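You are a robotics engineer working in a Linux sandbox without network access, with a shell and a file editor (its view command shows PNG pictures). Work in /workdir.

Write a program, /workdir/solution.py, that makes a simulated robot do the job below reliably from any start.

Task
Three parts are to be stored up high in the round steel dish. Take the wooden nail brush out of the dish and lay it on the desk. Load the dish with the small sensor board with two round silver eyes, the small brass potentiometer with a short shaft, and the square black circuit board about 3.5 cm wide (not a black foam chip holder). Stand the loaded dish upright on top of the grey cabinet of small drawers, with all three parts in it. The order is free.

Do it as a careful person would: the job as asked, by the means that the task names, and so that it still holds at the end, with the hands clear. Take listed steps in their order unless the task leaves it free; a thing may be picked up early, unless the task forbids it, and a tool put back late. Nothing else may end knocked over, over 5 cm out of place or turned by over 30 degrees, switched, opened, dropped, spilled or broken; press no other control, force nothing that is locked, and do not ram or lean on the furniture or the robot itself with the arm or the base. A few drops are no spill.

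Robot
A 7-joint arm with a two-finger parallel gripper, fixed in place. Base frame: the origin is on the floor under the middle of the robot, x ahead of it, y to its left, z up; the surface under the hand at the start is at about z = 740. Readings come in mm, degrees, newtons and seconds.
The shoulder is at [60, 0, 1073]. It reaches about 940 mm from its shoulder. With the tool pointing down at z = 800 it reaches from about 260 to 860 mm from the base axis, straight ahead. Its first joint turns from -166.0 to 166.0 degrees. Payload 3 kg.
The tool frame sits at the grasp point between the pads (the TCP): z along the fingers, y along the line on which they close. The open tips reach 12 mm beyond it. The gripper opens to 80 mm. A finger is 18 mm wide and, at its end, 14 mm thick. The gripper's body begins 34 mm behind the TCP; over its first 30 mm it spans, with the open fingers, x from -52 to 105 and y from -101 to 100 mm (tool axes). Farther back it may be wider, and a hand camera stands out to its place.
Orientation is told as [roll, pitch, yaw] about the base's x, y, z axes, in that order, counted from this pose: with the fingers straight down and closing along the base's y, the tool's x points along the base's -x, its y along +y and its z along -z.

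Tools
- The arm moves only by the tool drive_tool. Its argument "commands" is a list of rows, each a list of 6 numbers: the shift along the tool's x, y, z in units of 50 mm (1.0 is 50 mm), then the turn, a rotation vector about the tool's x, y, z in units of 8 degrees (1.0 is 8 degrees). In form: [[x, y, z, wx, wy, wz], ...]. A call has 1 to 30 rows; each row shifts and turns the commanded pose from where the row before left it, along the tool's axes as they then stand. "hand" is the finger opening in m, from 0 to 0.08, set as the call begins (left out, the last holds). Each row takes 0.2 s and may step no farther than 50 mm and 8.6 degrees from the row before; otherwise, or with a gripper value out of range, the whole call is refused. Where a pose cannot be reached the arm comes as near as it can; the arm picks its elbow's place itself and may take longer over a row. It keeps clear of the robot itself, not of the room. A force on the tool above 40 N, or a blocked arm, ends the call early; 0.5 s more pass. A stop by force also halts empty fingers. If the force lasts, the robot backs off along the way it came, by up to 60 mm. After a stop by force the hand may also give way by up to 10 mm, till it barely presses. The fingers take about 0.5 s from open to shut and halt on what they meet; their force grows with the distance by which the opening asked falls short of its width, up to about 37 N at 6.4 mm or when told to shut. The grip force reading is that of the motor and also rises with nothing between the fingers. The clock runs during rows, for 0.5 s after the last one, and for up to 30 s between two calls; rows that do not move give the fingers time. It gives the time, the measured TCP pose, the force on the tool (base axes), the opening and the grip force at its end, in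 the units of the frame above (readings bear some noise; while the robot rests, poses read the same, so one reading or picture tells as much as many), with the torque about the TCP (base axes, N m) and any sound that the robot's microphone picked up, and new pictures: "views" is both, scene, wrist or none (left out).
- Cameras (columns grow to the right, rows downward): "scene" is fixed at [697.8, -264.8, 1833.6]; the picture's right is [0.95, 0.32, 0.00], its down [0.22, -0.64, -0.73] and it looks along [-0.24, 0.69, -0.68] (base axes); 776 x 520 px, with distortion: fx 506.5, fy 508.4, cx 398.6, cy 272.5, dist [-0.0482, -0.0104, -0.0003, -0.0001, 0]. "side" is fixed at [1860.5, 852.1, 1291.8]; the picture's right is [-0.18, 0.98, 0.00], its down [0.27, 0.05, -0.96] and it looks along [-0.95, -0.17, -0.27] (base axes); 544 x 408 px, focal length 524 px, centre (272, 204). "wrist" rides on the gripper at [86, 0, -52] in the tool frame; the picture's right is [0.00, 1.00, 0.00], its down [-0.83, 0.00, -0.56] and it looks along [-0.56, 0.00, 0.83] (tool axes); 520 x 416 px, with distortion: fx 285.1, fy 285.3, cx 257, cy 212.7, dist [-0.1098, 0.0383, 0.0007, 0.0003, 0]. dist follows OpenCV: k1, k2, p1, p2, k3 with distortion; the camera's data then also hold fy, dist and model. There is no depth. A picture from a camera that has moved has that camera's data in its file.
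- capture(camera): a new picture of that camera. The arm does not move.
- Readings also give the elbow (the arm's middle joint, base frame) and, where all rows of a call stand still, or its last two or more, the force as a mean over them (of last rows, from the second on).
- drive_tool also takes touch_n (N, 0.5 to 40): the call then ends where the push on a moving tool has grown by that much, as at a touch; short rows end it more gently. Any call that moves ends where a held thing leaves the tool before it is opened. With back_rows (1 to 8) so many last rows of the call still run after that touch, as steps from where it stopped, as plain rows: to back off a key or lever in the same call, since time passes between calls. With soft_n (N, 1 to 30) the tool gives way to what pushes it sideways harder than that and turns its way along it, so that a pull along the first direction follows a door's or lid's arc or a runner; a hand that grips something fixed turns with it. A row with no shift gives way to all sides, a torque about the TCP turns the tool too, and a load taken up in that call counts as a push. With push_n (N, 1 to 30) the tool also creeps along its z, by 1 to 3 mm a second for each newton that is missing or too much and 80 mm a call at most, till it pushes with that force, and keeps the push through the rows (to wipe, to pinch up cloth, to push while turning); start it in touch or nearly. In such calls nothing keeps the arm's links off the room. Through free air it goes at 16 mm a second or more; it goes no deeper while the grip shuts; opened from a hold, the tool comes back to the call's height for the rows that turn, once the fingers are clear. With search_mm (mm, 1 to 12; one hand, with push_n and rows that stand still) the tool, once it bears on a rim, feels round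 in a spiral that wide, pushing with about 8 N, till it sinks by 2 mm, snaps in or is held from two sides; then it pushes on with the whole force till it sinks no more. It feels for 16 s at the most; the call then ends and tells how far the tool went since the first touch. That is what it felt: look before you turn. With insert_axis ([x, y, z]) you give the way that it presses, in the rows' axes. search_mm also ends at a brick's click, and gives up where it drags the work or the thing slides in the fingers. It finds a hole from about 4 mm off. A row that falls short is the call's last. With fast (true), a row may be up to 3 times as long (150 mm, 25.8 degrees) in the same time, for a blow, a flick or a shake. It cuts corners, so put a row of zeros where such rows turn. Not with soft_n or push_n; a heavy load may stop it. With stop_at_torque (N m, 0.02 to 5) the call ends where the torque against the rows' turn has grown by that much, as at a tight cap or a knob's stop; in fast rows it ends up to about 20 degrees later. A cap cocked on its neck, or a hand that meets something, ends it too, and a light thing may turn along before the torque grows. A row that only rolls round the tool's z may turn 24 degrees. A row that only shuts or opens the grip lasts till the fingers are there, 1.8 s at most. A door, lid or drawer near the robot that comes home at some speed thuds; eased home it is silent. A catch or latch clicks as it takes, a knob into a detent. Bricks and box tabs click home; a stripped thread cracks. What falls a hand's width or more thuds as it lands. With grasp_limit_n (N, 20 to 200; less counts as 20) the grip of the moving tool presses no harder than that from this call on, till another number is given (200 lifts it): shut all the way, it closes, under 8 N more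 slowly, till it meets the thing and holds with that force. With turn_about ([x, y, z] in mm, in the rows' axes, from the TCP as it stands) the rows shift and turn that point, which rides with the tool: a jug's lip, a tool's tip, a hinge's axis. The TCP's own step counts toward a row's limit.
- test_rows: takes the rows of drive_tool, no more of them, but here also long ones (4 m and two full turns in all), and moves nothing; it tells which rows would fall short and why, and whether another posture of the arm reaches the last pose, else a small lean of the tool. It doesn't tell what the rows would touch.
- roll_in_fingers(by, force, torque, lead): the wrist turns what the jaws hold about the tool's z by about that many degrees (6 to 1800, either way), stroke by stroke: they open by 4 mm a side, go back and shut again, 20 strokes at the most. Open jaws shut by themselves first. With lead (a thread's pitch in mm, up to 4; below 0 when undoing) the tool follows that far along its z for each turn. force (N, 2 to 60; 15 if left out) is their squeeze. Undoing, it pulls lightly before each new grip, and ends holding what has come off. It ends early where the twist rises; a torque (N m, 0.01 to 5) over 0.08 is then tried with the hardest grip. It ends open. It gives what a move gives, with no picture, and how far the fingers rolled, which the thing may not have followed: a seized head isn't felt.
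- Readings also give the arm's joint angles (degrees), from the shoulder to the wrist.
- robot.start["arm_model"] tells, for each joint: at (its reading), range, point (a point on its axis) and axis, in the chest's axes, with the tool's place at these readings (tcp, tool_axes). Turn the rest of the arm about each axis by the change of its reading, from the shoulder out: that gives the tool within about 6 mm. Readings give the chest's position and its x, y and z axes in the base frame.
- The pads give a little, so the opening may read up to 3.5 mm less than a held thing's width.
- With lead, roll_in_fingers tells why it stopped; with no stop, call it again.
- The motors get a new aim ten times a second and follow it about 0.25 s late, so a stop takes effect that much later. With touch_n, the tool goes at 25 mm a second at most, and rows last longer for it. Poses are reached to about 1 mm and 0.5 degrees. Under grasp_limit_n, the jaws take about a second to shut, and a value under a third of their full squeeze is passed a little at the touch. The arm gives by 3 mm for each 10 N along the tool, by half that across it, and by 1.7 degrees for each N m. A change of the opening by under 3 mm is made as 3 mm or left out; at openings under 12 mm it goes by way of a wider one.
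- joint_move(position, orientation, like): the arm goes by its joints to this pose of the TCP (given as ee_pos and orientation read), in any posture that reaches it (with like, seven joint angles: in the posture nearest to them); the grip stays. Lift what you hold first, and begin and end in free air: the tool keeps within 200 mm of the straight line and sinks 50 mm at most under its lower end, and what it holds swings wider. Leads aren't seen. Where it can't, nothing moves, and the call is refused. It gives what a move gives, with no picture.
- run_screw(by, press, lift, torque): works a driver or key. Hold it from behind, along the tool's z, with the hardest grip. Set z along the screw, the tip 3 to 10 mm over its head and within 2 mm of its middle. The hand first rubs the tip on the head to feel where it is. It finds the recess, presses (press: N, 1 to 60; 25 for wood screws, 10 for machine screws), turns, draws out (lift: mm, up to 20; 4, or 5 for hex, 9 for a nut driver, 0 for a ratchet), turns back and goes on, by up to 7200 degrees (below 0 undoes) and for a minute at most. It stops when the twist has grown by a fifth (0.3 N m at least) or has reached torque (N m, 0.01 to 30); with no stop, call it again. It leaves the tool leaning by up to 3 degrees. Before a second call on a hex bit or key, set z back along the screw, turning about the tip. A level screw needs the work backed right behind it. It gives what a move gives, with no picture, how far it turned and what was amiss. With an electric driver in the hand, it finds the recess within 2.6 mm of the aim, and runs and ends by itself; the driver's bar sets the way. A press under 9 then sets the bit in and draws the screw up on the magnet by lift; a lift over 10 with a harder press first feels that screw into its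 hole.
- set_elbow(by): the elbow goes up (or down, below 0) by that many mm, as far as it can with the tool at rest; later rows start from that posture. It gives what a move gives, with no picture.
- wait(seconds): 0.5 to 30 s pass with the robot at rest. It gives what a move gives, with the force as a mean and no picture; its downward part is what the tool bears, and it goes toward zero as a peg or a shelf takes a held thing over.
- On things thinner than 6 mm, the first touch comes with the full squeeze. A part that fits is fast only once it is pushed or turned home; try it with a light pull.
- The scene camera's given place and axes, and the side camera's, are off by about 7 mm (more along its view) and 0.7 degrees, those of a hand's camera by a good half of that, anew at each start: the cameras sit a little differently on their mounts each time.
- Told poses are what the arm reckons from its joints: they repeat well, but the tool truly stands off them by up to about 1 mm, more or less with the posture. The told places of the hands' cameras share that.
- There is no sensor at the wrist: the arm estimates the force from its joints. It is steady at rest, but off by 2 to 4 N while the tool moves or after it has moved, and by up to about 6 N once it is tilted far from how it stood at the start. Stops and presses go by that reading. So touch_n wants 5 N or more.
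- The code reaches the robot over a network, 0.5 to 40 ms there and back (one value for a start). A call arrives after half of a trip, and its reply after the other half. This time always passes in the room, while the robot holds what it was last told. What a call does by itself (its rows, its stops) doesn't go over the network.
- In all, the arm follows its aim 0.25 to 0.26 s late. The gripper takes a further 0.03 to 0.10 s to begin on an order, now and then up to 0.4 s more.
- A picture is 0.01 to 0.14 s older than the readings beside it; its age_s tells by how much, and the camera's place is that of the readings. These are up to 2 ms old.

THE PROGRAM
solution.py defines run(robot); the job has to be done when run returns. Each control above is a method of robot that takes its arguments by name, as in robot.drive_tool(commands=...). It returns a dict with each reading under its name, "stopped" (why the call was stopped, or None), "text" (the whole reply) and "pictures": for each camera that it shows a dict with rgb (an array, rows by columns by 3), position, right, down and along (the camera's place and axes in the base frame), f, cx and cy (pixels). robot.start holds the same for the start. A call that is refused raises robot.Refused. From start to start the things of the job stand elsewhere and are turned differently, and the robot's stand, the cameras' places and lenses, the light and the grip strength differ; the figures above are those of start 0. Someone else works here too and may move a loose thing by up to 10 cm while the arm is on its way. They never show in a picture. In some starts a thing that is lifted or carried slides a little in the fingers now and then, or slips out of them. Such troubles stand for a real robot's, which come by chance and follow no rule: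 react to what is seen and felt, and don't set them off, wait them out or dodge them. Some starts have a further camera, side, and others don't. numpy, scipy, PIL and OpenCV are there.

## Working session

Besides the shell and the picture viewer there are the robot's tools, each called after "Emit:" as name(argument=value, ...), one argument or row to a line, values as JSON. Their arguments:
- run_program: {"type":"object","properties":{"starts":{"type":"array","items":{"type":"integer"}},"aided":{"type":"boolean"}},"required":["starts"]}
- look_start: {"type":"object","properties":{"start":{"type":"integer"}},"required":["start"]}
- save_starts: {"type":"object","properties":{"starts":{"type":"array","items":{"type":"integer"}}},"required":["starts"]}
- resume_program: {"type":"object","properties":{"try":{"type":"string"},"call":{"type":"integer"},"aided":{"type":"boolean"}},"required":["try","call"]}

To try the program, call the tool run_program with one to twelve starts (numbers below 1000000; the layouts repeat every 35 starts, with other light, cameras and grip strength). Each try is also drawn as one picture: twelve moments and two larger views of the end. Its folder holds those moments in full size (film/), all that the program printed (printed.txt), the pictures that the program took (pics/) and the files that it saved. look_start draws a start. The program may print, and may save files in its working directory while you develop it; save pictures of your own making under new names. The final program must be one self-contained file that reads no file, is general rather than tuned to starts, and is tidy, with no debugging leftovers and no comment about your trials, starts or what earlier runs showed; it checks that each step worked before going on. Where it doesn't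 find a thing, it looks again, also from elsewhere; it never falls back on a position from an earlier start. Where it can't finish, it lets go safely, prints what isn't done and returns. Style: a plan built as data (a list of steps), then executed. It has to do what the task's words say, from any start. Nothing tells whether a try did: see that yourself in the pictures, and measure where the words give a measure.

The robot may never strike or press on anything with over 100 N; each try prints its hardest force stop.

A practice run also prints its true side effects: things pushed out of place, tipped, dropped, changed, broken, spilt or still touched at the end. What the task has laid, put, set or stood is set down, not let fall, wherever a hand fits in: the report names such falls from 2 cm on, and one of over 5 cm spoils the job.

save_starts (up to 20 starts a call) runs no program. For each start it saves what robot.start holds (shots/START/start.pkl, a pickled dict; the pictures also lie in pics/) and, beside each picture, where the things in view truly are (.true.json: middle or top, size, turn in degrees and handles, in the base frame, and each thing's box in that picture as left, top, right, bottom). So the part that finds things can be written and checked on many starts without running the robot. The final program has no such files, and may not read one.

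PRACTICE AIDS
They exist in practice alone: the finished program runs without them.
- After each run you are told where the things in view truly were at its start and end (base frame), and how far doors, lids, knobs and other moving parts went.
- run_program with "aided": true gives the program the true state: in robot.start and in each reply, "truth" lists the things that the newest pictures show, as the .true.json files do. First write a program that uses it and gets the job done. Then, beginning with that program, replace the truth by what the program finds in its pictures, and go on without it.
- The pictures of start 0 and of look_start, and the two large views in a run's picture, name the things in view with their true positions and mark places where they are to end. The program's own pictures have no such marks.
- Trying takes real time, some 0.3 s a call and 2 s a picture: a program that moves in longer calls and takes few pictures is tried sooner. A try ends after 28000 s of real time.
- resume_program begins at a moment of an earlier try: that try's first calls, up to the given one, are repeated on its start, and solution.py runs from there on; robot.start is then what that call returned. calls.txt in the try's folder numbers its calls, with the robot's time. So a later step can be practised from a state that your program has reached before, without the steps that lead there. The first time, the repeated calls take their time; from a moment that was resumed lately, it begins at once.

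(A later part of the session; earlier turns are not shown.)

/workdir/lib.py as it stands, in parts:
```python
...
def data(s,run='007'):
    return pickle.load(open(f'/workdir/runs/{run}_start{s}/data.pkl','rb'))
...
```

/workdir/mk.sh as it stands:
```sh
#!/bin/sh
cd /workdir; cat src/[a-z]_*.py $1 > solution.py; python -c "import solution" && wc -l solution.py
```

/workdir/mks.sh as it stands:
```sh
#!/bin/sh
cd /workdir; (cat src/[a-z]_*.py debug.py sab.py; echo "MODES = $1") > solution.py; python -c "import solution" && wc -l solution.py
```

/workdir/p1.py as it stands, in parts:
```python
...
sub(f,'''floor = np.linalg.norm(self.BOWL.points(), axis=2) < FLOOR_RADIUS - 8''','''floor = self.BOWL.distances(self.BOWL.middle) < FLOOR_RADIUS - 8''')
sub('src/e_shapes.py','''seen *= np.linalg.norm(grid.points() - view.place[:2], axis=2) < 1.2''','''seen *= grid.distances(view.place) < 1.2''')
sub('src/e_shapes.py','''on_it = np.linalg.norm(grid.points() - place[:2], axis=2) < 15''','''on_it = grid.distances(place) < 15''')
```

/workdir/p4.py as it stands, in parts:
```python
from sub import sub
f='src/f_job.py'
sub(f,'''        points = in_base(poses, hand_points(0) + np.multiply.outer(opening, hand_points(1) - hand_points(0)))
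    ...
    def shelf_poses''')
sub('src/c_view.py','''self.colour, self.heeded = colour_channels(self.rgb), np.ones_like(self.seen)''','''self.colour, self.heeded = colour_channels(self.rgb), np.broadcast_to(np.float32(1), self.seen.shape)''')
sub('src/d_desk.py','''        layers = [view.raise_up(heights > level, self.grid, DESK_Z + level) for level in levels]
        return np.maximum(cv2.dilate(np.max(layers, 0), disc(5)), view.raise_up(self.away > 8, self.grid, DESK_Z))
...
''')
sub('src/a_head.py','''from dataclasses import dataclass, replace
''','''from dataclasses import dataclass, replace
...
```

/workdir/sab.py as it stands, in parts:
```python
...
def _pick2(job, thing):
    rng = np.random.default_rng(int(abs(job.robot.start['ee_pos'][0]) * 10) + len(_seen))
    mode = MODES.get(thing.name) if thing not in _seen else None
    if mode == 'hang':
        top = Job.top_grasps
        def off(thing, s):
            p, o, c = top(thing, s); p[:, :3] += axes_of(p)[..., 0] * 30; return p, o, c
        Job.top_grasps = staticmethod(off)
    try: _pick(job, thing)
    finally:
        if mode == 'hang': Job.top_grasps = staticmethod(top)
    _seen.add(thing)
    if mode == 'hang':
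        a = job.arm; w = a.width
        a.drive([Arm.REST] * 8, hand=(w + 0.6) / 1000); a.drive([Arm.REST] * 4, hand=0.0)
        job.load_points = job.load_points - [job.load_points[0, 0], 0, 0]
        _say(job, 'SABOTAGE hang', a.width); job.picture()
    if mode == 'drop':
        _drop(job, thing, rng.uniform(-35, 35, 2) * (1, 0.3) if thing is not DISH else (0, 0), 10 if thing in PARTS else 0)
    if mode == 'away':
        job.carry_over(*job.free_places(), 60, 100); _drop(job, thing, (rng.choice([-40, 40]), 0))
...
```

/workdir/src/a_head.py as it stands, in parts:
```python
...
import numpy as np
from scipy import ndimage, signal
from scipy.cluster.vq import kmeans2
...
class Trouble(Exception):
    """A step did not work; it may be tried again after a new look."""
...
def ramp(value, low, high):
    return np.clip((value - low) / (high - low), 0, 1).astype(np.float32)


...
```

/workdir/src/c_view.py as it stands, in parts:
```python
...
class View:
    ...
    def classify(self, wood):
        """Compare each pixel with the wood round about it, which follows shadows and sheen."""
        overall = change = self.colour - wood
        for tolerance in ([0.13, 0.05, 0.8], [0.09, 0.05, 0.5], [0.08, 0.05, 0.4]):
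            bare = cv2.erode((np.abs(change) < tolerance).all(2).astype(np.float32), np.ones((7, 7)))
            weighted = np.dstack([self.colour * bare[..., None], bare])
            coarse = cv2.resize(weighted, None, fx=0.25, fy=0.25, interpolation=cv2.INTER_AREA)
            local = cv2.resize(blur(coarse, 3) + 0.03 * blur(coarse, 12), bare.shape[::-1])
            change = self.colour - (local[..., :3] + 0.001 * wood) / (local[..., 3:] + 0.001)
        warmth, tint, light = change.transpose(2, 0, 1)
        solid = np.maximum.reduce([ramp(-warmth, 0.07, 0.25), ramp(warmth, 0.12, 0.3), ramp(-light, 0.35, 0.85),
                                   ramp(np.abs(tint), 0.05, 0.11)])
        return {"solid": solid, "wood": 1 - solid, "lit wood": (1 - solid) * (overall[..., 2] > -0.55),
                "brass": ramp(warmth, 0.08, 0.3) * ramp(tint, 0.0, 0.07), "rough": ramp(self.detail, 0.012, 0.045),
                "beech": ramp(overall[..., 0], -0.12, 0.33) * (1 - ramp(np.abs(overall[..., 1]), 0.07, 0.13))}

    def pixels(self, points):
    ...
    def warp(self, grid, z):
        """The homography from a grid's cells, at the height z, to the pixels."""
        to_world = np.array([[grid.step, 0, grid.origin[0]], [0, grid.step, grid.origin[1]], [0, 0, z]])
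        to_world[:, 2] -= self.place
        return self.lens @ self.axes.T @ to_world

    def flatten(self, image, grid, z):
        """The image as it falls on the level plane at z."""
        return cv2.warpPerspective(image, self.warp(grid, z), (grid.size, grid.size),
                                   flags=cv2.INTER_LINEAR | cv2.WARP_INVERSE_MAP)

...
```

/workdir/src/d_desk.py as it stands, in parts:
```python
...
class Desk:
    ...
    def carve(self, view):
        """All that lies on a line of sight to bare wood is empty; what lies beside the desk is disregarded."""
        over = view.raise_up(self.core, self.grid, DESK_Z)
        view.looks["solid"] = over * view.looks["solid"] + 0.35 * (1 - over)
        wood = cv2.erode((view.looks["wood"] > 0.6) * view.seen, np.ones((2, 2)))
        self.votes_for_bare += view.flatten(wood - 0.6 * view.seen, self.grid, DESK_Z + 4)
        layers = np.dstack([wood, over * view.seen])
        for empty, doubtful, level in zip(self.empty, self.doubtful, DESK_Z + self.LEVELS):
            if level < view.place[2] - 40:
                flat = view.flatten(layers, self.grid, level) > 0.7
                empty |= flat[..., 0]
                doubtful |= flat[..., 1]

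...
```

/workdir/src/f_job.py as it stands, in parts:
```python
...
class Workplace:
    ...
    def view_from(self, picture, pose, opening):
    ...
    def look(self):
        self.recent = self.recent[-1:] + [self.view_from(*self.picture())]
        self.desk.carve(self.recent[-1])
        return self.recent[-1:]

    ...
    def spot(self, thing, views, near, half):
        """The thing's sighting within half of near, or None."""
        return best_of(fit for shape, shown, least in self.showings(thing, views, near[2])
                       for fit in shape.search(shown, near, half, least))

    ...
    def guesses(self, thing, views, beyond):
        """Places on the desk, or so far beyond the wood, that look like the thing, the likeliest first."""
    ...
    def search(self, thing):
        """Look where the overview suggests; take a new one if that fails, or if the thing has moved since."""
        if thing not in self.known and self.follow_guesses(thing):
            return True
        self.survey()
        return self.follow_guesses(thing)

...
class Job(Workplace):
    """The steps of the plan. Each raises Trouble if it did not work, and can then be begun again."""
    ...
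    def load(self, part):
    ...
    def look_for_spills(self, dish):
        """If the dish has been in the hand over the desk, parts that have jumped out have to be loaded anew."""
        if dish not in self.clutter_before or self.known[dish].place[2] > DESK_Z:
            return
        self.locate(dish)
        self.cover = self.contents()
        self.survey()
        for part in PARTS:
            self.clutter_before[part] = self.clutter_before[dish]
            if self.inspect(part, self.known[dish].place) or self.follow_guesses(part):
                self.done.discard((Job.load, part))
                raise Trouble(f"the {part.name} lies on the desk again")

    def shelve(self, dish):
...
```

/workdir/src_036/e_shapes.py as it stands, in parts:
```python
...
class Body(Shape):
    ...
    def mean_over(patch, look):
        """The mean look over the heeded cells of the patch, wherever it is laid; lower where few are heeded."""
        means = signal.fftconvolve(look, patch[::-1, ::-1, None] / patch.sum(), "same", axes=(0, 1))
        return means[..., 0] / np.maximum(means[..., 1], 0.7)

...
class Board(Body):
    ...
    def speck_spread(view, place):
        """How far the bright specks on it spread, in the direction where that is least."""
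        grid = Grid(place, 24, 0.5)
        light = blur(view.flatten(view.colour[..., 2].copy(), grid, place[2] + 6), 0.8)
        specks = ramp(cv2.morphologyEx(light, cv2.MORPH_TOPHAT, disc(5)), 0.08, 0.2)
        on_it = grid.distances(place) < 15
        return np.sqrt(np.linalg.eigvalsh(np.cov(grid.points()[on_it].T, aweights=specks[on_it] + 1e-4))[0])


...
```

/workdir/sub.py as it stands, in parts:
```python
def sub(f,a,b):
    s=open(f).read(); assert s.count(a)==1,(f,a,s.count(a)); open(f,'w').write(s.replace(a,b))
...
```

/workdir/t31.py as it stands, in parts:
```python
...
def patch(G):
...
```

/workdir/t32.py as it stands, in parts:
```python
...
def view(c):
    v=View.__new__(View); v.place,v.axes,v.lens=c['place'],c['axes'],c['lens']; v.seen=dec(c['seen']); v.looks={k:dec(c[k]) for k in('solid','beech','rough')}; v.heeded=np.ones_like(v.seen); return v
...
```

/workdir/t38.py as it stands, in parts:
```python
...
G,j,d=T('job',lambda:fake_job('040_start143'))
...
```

View /workdir/runs/043_start158/film.png

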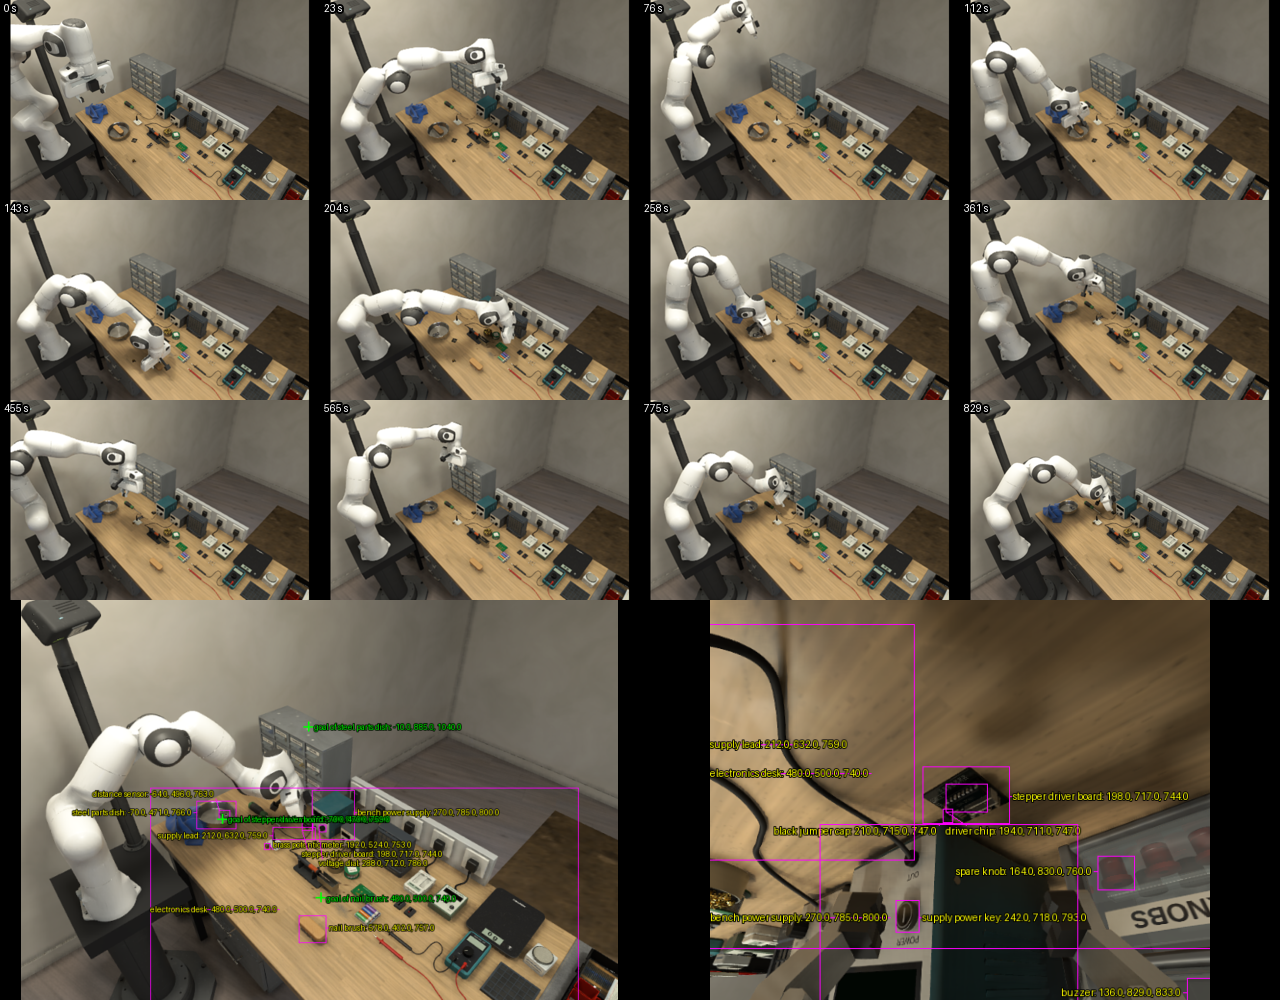

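```bash
cd /workdir && mkdir -p src_043 && cp src/*.py src_043/ && cat > p5.py <<'EOF'
from sub import sub
f='src/f_job.py'
sub('src/a_head.py','from scipy import ndimage, signal','from scipy import ndimage')
sub('src/e_shapes.py','''means = signal.fftconvolve(look, patch[::-1, ::-1, None] / patch.sum(), "same", axes=(0, 1))''','''means = cv2.filter2D(look, -1, patch / patch.sum())''')
sub('src/e_shapes.py','''view.flatten(view.colour[..., 2].copy(), grid''','''view.flatten(view.colour[..., 2], grid''')
c='src/c_view.py'
sub(c,'''        return {"solid": solid, "wood": 1 - solid, "lit wood": (1 - solid) * (overall[..., 2] > -0.55),
                "brass": ramp(warmth, 0.08, 0.3) * ramp(tint, 0.0, 0.07), "rough": ramp(self.detail, 0.012, 0.045),
                "beech": ramp(overall[..., 0], -0.12, 0.33) * (1 - ramp(np.abs(overall[..., 1]), 0.07, 0.13))}
''','''        looks = {"solid": solid, "wood": 1 - solid, "lit wood": (1 - solid) * (overall[..., 2] > -0.55),
                 "brass": ramp(warmth, 0.08, 0.3) * ramp(tint, 0.0, 0.07), "rough": ramp(self.detail, 0.012, 0.045),
                 "beech": ramp(overall[..., 0], -0.12, 0.33) * (1 - ramp(np.abs(overall[..., 1]), 0.07, 0.13))}
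        return {name: look.astype(np.float16) for name, look in looks.items()}
''')
sub(c,'''        return cv2.warpPerspective(image, self.warp(grid, z), (grid.size, grid.size),
''','''        return cv2.warpPerspective(np.asarray(image, np.float32), self.warp(grid, z), (grid.size, grid.size),
''')
sub('src/d_desk.py','''view.looks["solid"] = over * view.looks["solid"] + 0.35 * (1 - over)''','''view.looks["solid"][:] = over * view.looks["solid"] + 0.35 * (1 - over)''')
sub(f,'''                self.done.discard((Job.load, part))
                raise Trouble(f"the {part.name} lies on the desk again")
''','''                print(f"The {part.name} lies on the desk again.")
                self.done.discard((Job.load, part))
''')
EOF
python p5.py; python t38.py | head -12; cat > t40.py <<'EOF'
import glob,pickle,time,re,sys,numpy as np
def build(dirn):
    G={}; exec(''.join(open(f).read() for f in sorted(glob.glob(f'/workdir/{dirn}/[a-z]_*.py'))),G); return G
run=sys.argv[1]; d=pickle.load(open(f'runs/{run}/data.pkl','rb'))
L=open(f'runs/{run}/log.txt').read().splitlines()
out={}
for dirn in ('src_043','src'):
    G=build(dirn)
    class R: start=d['start']
    j=G['Job'](R); j.wood,j.mount=d['wood'],d['mount']
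    j.overview=[j.view_from(*p) for p,h in d['pics'][:6]]; j.desk=G['Desk'](j.grid,j.overview)
    for v in j.overview: j.desk.carve(v)
    T={t.name:t for t in (G['DISH'],G['BRUSH'])+G['PARTS']}; res=[]; t0=time.process_time()
    for l in L:
        m=re.search(r'picture #(\d+)',l)
        if m: k=int(m.group(1))
        m=re.search(r'spot ([a-z ]+) \(\[(.*?)\]',l)
        if m and m.group(1) in T and not d['pics'][k][1]:
            v=j.view_from(*d['pics'][k][0]); j.desk.carve(v)
            s=j.spot(T[m.group(1)],[v],np.array(eval(m.group(2)),float),130)
            res.append((m.group(1)[:5],None if s is None else (s.place[:2].round(1).tolist(),round(float(s.yaw),1),round(s.score,3))))
    for t in G['PARTS']: res.append([p[:2].round().tolist() for p in j.guesses(t,j.overview,12)])
    out[dirn]=res; print(dirn,time.process_time()-t0)
for a,b in zip(*out.values()):
    if a!=b: print(a,b)
print(len(out['src']))
EOF
python t40.py 043_start162;python t40.py 043_start161
```

```text
libs 82
job              kept    108 peak    116 rss 217 max 216 t 8.6
sweep            kept     36 peak     60 rss 266 max 266 t 1.5
first_sight      kept      0 peak     77 rss 272 max 332 t 4.4
guess cab        kept      0 peak     46 rss 274 max 332 t 21.2
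spot cab         kept      0 peak     10 rss 274 max 332 t 16.5
guess sensor     kept      0 peak     18 rss 274 max 332 t 3.1
guess dish       kept      0 peak     28 rss 274 max 332 t 1.4
reliefs          kept      0 peak     26 rss 274 max 332 t 0.1
guess fallen     kept      0 peak     26 rss 274 max 332 t 7.9
go_to_view       kept      0 peak     26 rss 274 max 332 t 0.9
grasps           kept      0 peak     26 rss 274 max 332 t 1.1
src_043 23.503014157000003
src 46.599779553
14
src_043 17.223149035
src 42.644581466000005
15
```

```bash
cd /workdir && ps aux --sort=-%cpu | head -3 | cut -c1-150; python - <<'EOF'
import numpy as np,cv2,time
from scipy import signal,fft
for n,k in ((83,60),(51,38),(139,120),(125,118)):
    look=np.random.rand(n,n,2).astype(np.float32); p=np.random.rand(k|1,k|1).astype(np.float32)
    for name,f in (('filter2D',lambda:cv2.filter2D(look,-1,p)),('2x',lambda:[cv2.filter2D(c,-1,p) for c in cv2.split(look)]),('fft',lambda:signal.fftconvolve(look,p[::-1,::-1,None],'same',axes=(0,1)))):
        t=time.process_time()
        for _ in range(20): f()
        print(n,k,name,round((time.process_time()-t)*50,2),'ms',end='; ')
    print()
a=np.random.rand(456,560).astype(np.float32); t=time.process_time()
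for _ in range(20): b=a.astype(np.float16)
print((time.process_time()-t)*50); t=time.process_time()
for _ in range(20): b.astype(np.float32)
print((time.process_time()-t)*50); b=(b*(a>0.9)*1e-6).astype(np.float16);t=time.process_time()
for _ in range(20): 0.5*b
print((time.process_time()-t)*50)
EOF
```

```text
USER       PID %CPU %MEM    VSZ   RSS TTY      STAT START   TIME COMMAND
agent    16071  150  0.1   7112  4216 ?        R    12:30   0:00 ps aux --sort=-%cpu
83 60 filter2D 10.13 ms; 83 60 2x 11.26 ms; 83 60 fft 0.92 ms; 
51 38 filter2D 5.83 ms; 51 38 2x 6.85 ms; 51 38 fft 0.32 ms; 
139 120 filter2D 19.5 ms; 139 120 2x 22.59 ms; 139 120 fft 3.21 ms; 
125 118 filter2D 17.33 ms; 125 118 2x 20.31 ms; 125 118 fft 2.45 ms; 
0.7167926500000199
0.44555205000000875
2.7482686499999964
```

```bash
cd /workdir && cat > p6.py <<'EOF'
from sub import sub
sub('src/a_head.py','from scipy import ndimage','from scipy import fft, ndimage')
sub('src/e_shapes.py','''        means = cv2.filter2D(look, -1, patch / patch.sum())
''','''        size, margin = [fft.next_fast_len(len(look) + len(patch), real=True)] * 2, len(patch) // 2
        spectrum = fft.rfft2(look, size, (0, 1)) * fft.rfft2(patch[::-1, ::-1] / patch.sum(), size)[..., None]
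        means = fft.irfft2(spectrum, size, (0, 1))[margin:margin + len(look), margin:margin + len(look)]
''')
EOF
python p6.py; python t38.py | head -7; python t40.py 043_start162; python t40.py 043_start158
```

```text
libs 83
job              kept    108 peak    116 rss 218 max 218 t 2.9
sweep            kept     36 peak     60 rss 256 max 268 t 1.0
first_sight      kept      0 peak     77 rss 257 max 334 t 1.4
guess cab        kept      0 peak     46 rss 266 max 334 t 13.6
spot cab         kept      0 peak     10 rss 266 max 334 t 8.4
guess sensor     kept      0 peak     18 rss 230 max 334 t 0.5
src_043 17.035945505999997
src 16.026008055000002
14
src_043 31.328927682
src 30.305251118
31
```

```bash
cd /workdir && sed -i 's/else (0, 0), 10 if thing in PARTS else 0)/else (0, 0), 10 if thing in PARTS else 130 if thing is DISH else 0)/' sab.py && ./mk.sh && awk 'length>120' solution.py | wc -l; python - <<'EOF'
import ast,re,collections
src=open('solution.py').read(); t=ast.parse(src)
names=set()
for n in ast.walk(t):
    if isinstance(n,(ast.FunctionDef,ast.ClassDef)): names.add(n.name)
    elif isinstance(n,ast.Name) and isinstance(n.ctx,ast.Store): names.add(n.id)
    elif isinstance(n,ast.Attribute) and isinstance(n.ctx,ast.Store): names.add(n.attr)
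    elif isinstance(n,ast.alias): names.add((n.asname or n.name).split('.')[0])
    elif isinstance(n,ast.arg): names.add(n.arg)
print([n for n in names if len(re.findall(r'\b'+n+r'\b',src))<2])
print(re.findall(r'#.*',src))
print(re.findall(r'.*\b(?:open\(|truth|debug|trial|start \d).*',src))
EOF
./mks.sh "{'dish':'drop'}"
```

```text
1292 solution.py
0
[]
['# ---------------------------------------------------------------- geometry', '# ---------------------------------------------------------------- the arm', '# ---------------------------------------------------------------- pictures', '# ---------------------------------------------------------------- the desk and the room above it', '# ---------------------------------------------------------------- shapes and how they are found', '# ---------------------------------------------------------------- the things of the job', '# ---------------------------------------------------------------- looking and moving about', '# ---------------------------------------------------------------- the job']
[]
1405 solution.py
```

Emit:
run_program(
  starts=[114,121,129],
)

```text
start 114: the program ran to its end; ended at 621 s after 395 calls; force stops 0; side effects: none; picture: runs/044_start114/film.png
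truly, at the start (base frame, mm): nail brush middle [340.0, -200.0, 771.0], turned -90.0 degrees; electronics desk top [450.0, -480.0, 740.0], turned -90.0 degrees; distance sensor middle [291.0, -520.0, 747.0], turned 67.0 degrees; parts dish top [340.0, -200.0, 754.0], turned -90.0 degrees; brass potentiometer middle [438.0, -303.0, 748.0], turned -104.0 degrees; stepper driver board middle [233.0, -568.0, 744.0], turned -24.0 degrees; steel parts dish middle [340.0, -200.0, 761.0], turned -90.0 degrees; small parts cabinet top top [835.0, 10.0, 1040.0], turned -90.0 degrees
truly, at the end (base frame, mm): nail brush middle [365.0, -653.0, 757.0], turned -99.0 degrees; electronics desk top [450.0, -480.0, 740.0], turned -90.0 degrees; distance sensor middle [837.0, 25.0, 1061.0], turned 25.0 degrees; parts dish top [834.0, 8.0, 1054.0], turned -173.0 degrees; brass potentiometer middle [857.0, -28.0, 1063.0], turned -66.0 degrees; stepper driver board middle [834.0, -14.0, 1058.0], turned -92.0 degrees; steel parts dish middle [834.0, 8.0, 1061.0], turned -173.0 degrees; small parts cabinet top top [835.0, 10.0, 1040.0], turned -90.0 degrees; driver chip middle [828.0, -10.0, 1061.0], turned -92.0 degrees; brass potentiometer shaft middle [865.0, -35.0, 1058.0], turned to 0.0 degrees (shut 0.0, open 300.0); top third small parts cabinet drawer middle [830.0, -39.0, 988.0], slid to 0.0 (shut 0.0, open 125.0); top second small parts cabinet drawer middle [830.0, 58.0, 988.0], slid to 0.0 (shut 0.0, open 125.0); top right small parts cabinet drawer middle [830.0, -136.0, 988.0], slid to 0.0 (shut 0.0, open 125.0); top left small parts cabinet drawer middle [830.0, 155.0, 988.0], slid to 0.0 (shut 0.0, open 125.0); second third small parts cabinet drawer middle [830.0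, -39.0, 915.0], slid to 0.0 (shut 0.0, open 125.0); second second small parts cabinet drawer middle [830.0, 58.0, 915.0], slid to 0.0 (shut 0.0, open 125.0)
truly, parts that move: top second small parts cabinet drawer slides from 0 (shut) to 125 (open) mm: 0 at the start, 0 to 0 on the way, 0 at the end; top left small parts cabinet drawer slides from 0 (shut) to 125 (open) mm: 0 at the start, 0 to 0 on the way, 0 at the end; top third small parts cabinet drawer slides from 0 (shut) to 125 (open) mm: 0 at the start, 0 to 0 on the way, 0 at the end; top right small parts cabinet drawer slides from 0 (shut) to 125 (open) mm: 0 at the start, 0 to 0 on the way, 0 at the end; fan rotor turns from 0 (shut) to 360 (open) degrees: 0 at the start, 0 to 0 on the way, 0 at the end; heat dial turns from 0 (shut) to 270 (open) degrees: 0 at the start, 0 to 0 on the way, 0 at the end; voltage dial turns from 0 (shut) to 270 (open) degrees: 0 at the start, 0 to 0 on the way, 0 at the end; station power key slides from 0 (shut) to 2 (open) mm: -0 at the start, -0 to -0 on the way, -0 at the end
Trying to lay the nail brush on the desk: it slipped out of the fingers.
Trying to put the sensor board in the dish: it slipped out of the fingers.
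Trying to stand the dish on the cabinet: dropped on purpose.
Done: the brush lies on the desk and the loaded dish stands on the cabinet.

start 121: the program ran to its end; ended at 640 s after 420 calls; force stops 0; side effects: none; picture: runs/044_start121/film.png
truly, at the start (base frame, mm): nail brush middle [200.0, 390.0, 771.0], turned 0.0 degrees; electronics desk top [480.0, 500.0, 740.0], turned 0.0 degrees; distance sensor middle [345.0, 478.0, 747.0], turned 50.0 degrees; parts dish top [200.0, 390.0, 754.0], turned 0.0 degrees; brass potentiometer middle [429.0, 479.0, 748.0], turned 0.0 degrees; stepper driver board middle [587.0, 414.0, 744.0], turned -19.0 degrees; steel parts dish middle [200.0, 390.0, 761.0], turned 0.0 degrees; small parts cabinet top top [-10.0, 885.0, 1040.0], turned 0.0 degrees
truly, at the end (base frame, mm): nail brush middle [726.0, 376.0, 757.0], turned 0.0 degrees; electronics desk top [480.0, 500.0, 740.0], turned 0.0 degrees; distance sensor middle [-31.0, 862.0, 1061.0], turned 25.0 degrees; parts dish top [-13.0, 879.0, 1054.0], turned 148.0 degrees; brass potentiometer middle [-29.0, 887.0, 1062.0], turned -131.0 degrees; stepper driver board middle [1.0, 900.0, 1059.0], turned -14.0 degrees; steel parts dish middle [-13.0, 879.0, 1061.0], turned 148.0 degrees; small parts cabinet top top [-10.0, 885.0, 1040.0], turned 0.0 degrees; brass potentiometer shaft middle [-39.0, 882.0, 1058.0], turned to 0.0 degrees (shut 0.0, open 300.0); brass spacer middle [-30.0, 830.0, 978.0], turned -6.0 degrees; trimmer middle [11.0, 832.0, 975.0], turned -10.0 degrees; brass spacer middle [-58.0, 830.0, 978.0], turned 0.0 degrees; trimmer middle [38.0, 832.0, 975.0], turned 8.0 degrees; top third small parts cabinet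 drawer middle [39.0, 880.0, 988.0], slid to 0.0 (shut 0.0, open 125.0); top second small parts cabinet drawer middle [-58.0, 880.0, 988.0], slid to 0.0 (shut 0.0, open 125.0); trimmer middle [67.0, 832.0, 975.0], turned -3.0 degrees
truly, parts that move: top second small parts cabinet drawer slides from 0 (shut) to 125 (open) mm: 0 at the start, 0 to 0 on the way, 0 at the end; top left small parts cabinet drawer slides from 0 (shut) to 125 (open) mm: 0 at the start, 0 to 0 on the way, 0 at the end; top third small parts cabinet drawer slides from 0 (shut) to 125 (open) mm: 0 at the start, 0 to 0 on the way, 0 at the end; second second small parts cabinet drawer slides from 0 (shut) to 125 (open) mm: 0 at the start, 0 to 0 on the way, 0 at the end; second left small parts cabinet drawer slides from 0 (shut) to 125 (open) mm: 0 at the start, 0 to 0 on the way, 0 at the end; second third small parts cabinet drawer slides from 0 (shut) to 125 (open) mm: 0 at the start, 0 to 0 on the way, 0 at the end; top right small parts cabinet drawer slides from 0 (shut) to 125 (open) mm: 0 at the start, 0 to 0 on the way, 0 at the end; third second small parts cabinet drawer slides from 0 (shut) to 125 (open) mm: 0 at the start, 0 to 0 on the way, 0 at the end
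Trying to put the sensor board in the dish: it slipped out of the fingers.
Trying to put the black board in the dish: it slipped out of the fingers.
Trying to stand the dish on the cabinet: dropped on purpose.
Done: the brush lies on the desk and the loaded dish stands on the cabinet.

start 129: the program ran to its end; ended at 527 s after 326 calls; force stops 0; side effects: none; picture: runs/044_start129/film.png
truly, at the start (base frame, mm): nail brush middle [400.0, 390.0, 771.0], turned 0.0 degrees; electronics desk top [680.0, 500.0, 740.0], turned 0.0 degrees; distance sensor middle [622.0, 342.0, 747.0], turned 99.0 degrees; parts dish top [400.0, 390.0, 754.0], turned 0.0 degrees; brass potentiometer middle [445.0, 495.0, 748.0], turned 77.0 degrees; stepper driver board middle [550.0, 358.0, 744.0], turned -97.0 degrees; steel parts dish middle [400.0, 390.0, 761.0], turned 0.0 degrees; small parts cabinet top top [190.0, 885.0, 1040.0], turned 0.0 degrees
truly, at the end (base frame, mm): nail brush middle [746.0, 374.0, 757.0], turned 0.0 degrees; electronics desk top [680.0, 500.0, 740.0], turned 0.0 degrees; distance sensor middle [192.0, 911.0, 1061.0], turned -138.0 degrees; parts dish top [186.0, 882.0, 1054.0], turned 118.0 degrees; brass potentiometer middle [164.0, 876.0, 1061.0], turned 26.0 degrees; stepper driver board middle [222.0, 889.0, 1058.0], turned 86.0 degrees; steel parts dish middle [186.0, 882.0, 1061.0], turned 118.0 degrees; small parts cabinet top top [190.0, 885.0, 1040.0], turned 0.0 degrees; brass potentiometer shaft middle [160.0, 873.0, 1073.0], turned to 0.1 degrees (shut 0.0, open 300.0); driver chip middle [228.0, 884.0, 1061.0], turned 86.0 degrees; black jumper cap middle [225.0, 901.0, 1061.0], turned 86.0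 degrees; brass spacer middle [170.0, 830.0, 978.0], turned -6.0 degrees; trimmer middle [211.0, 832.0, 975.0], turned -10.0 degrees; trimmer middle [238.0, 832.0, 975.0], turned 8.0 degrees; top third small parts cabinet drawer middle [239.0, 880.0, 988.0], slid to 0.0 (shut 0.0, open 125.0); brass spacer middle [142.0, 830.0, 978.0], turned 0.0 degrees
truly, parts that move: top left small parts cabinet drawer slides from 0 (shut) to 125 (open) mm: 0 at the start, 0 to 0 on the way, 0 at the end; top second small parts cabinet drawer slides from 0 (shut) to 125 (open) mm: 0 at the start, 0 to 0 on the way, 0 at the end; top third small parts cabinet drawer slides from 0 (shut) to 125 (open) mm: 0 at the start, 0 to 0 on the way, 0 at the end; top right small parts cabinet drawer slides from 0 (shut) to 125 (open) mm: 0 at the start, 0 to 0 on the way, 0 at the end; voltage dial turns from 0 (shut) to 270 (open) degrees: 0 at the start, 0 to 0 on the way, 0 at the end; second right small parts cabinet drawer slides from 0 (shut) to 125 (open) mm: 0 at the start, 0 to 0 on the way, 0 at the end; supply power key slides from 0 (shut) to 2 (open) mm: -0 at the start, -0 to -0 on the way, -0 at the end; brass potentiometer shaft turns from 0 (shut) to 300 (open) degrees: 0 at the start, 0 to 0.1 on the way, 0.1 at the end
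Trying to stand the dish on the cabinet: dropped on purpose.
Done: the brush lies on the desk and the loaded dish stands on the cabinet.
```

```bash
cd /workdir && cat mk.sh && ./mk.sh && wc -l solution.py && grep -n -i -E "debug|sabot|pickle|open\(|log\.txt|truth" solution.py; python3 -m py_compile solution.py && echo ok; free -m; ps aux --sort=-%mem | head -5
```

```text
#!/bin/sh
cd /workdir; cat src/[a-z]_*.py $1 > solution.py; python -c "import solution" && wc -l solution.py
1292 solution.py
1292 solution.py
ok
               total        used        free      shared  buff/cache   available
Mem:            3984         365        3471          13         382        3619
Swap:              0           0           0
USER       PID %CPU %MEM    VSZ   RSS TTY      STAT START   TIME COMMAND
root         1  0.2  0.2  62964 11636 ?        S<Ll Dec24   2:50 /process_api --firecracker-init --addr 0.0.0.0:2024 --max-ws-buffer-size 32768 --block-local-connections --log-vsock-port 5002 --control-vsock-port 5001 --listen-vsock-port 2024 --tcp-readiness-only --auth-required
agent    16229  200  0.1   7112  4204 ?        R    12:57   0:00 ps aux --sort=-%mem
agent      439  0.0  0.0   6092  3540 ?        Ss   Dec24   0:01 bash /dev/fd/3
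```

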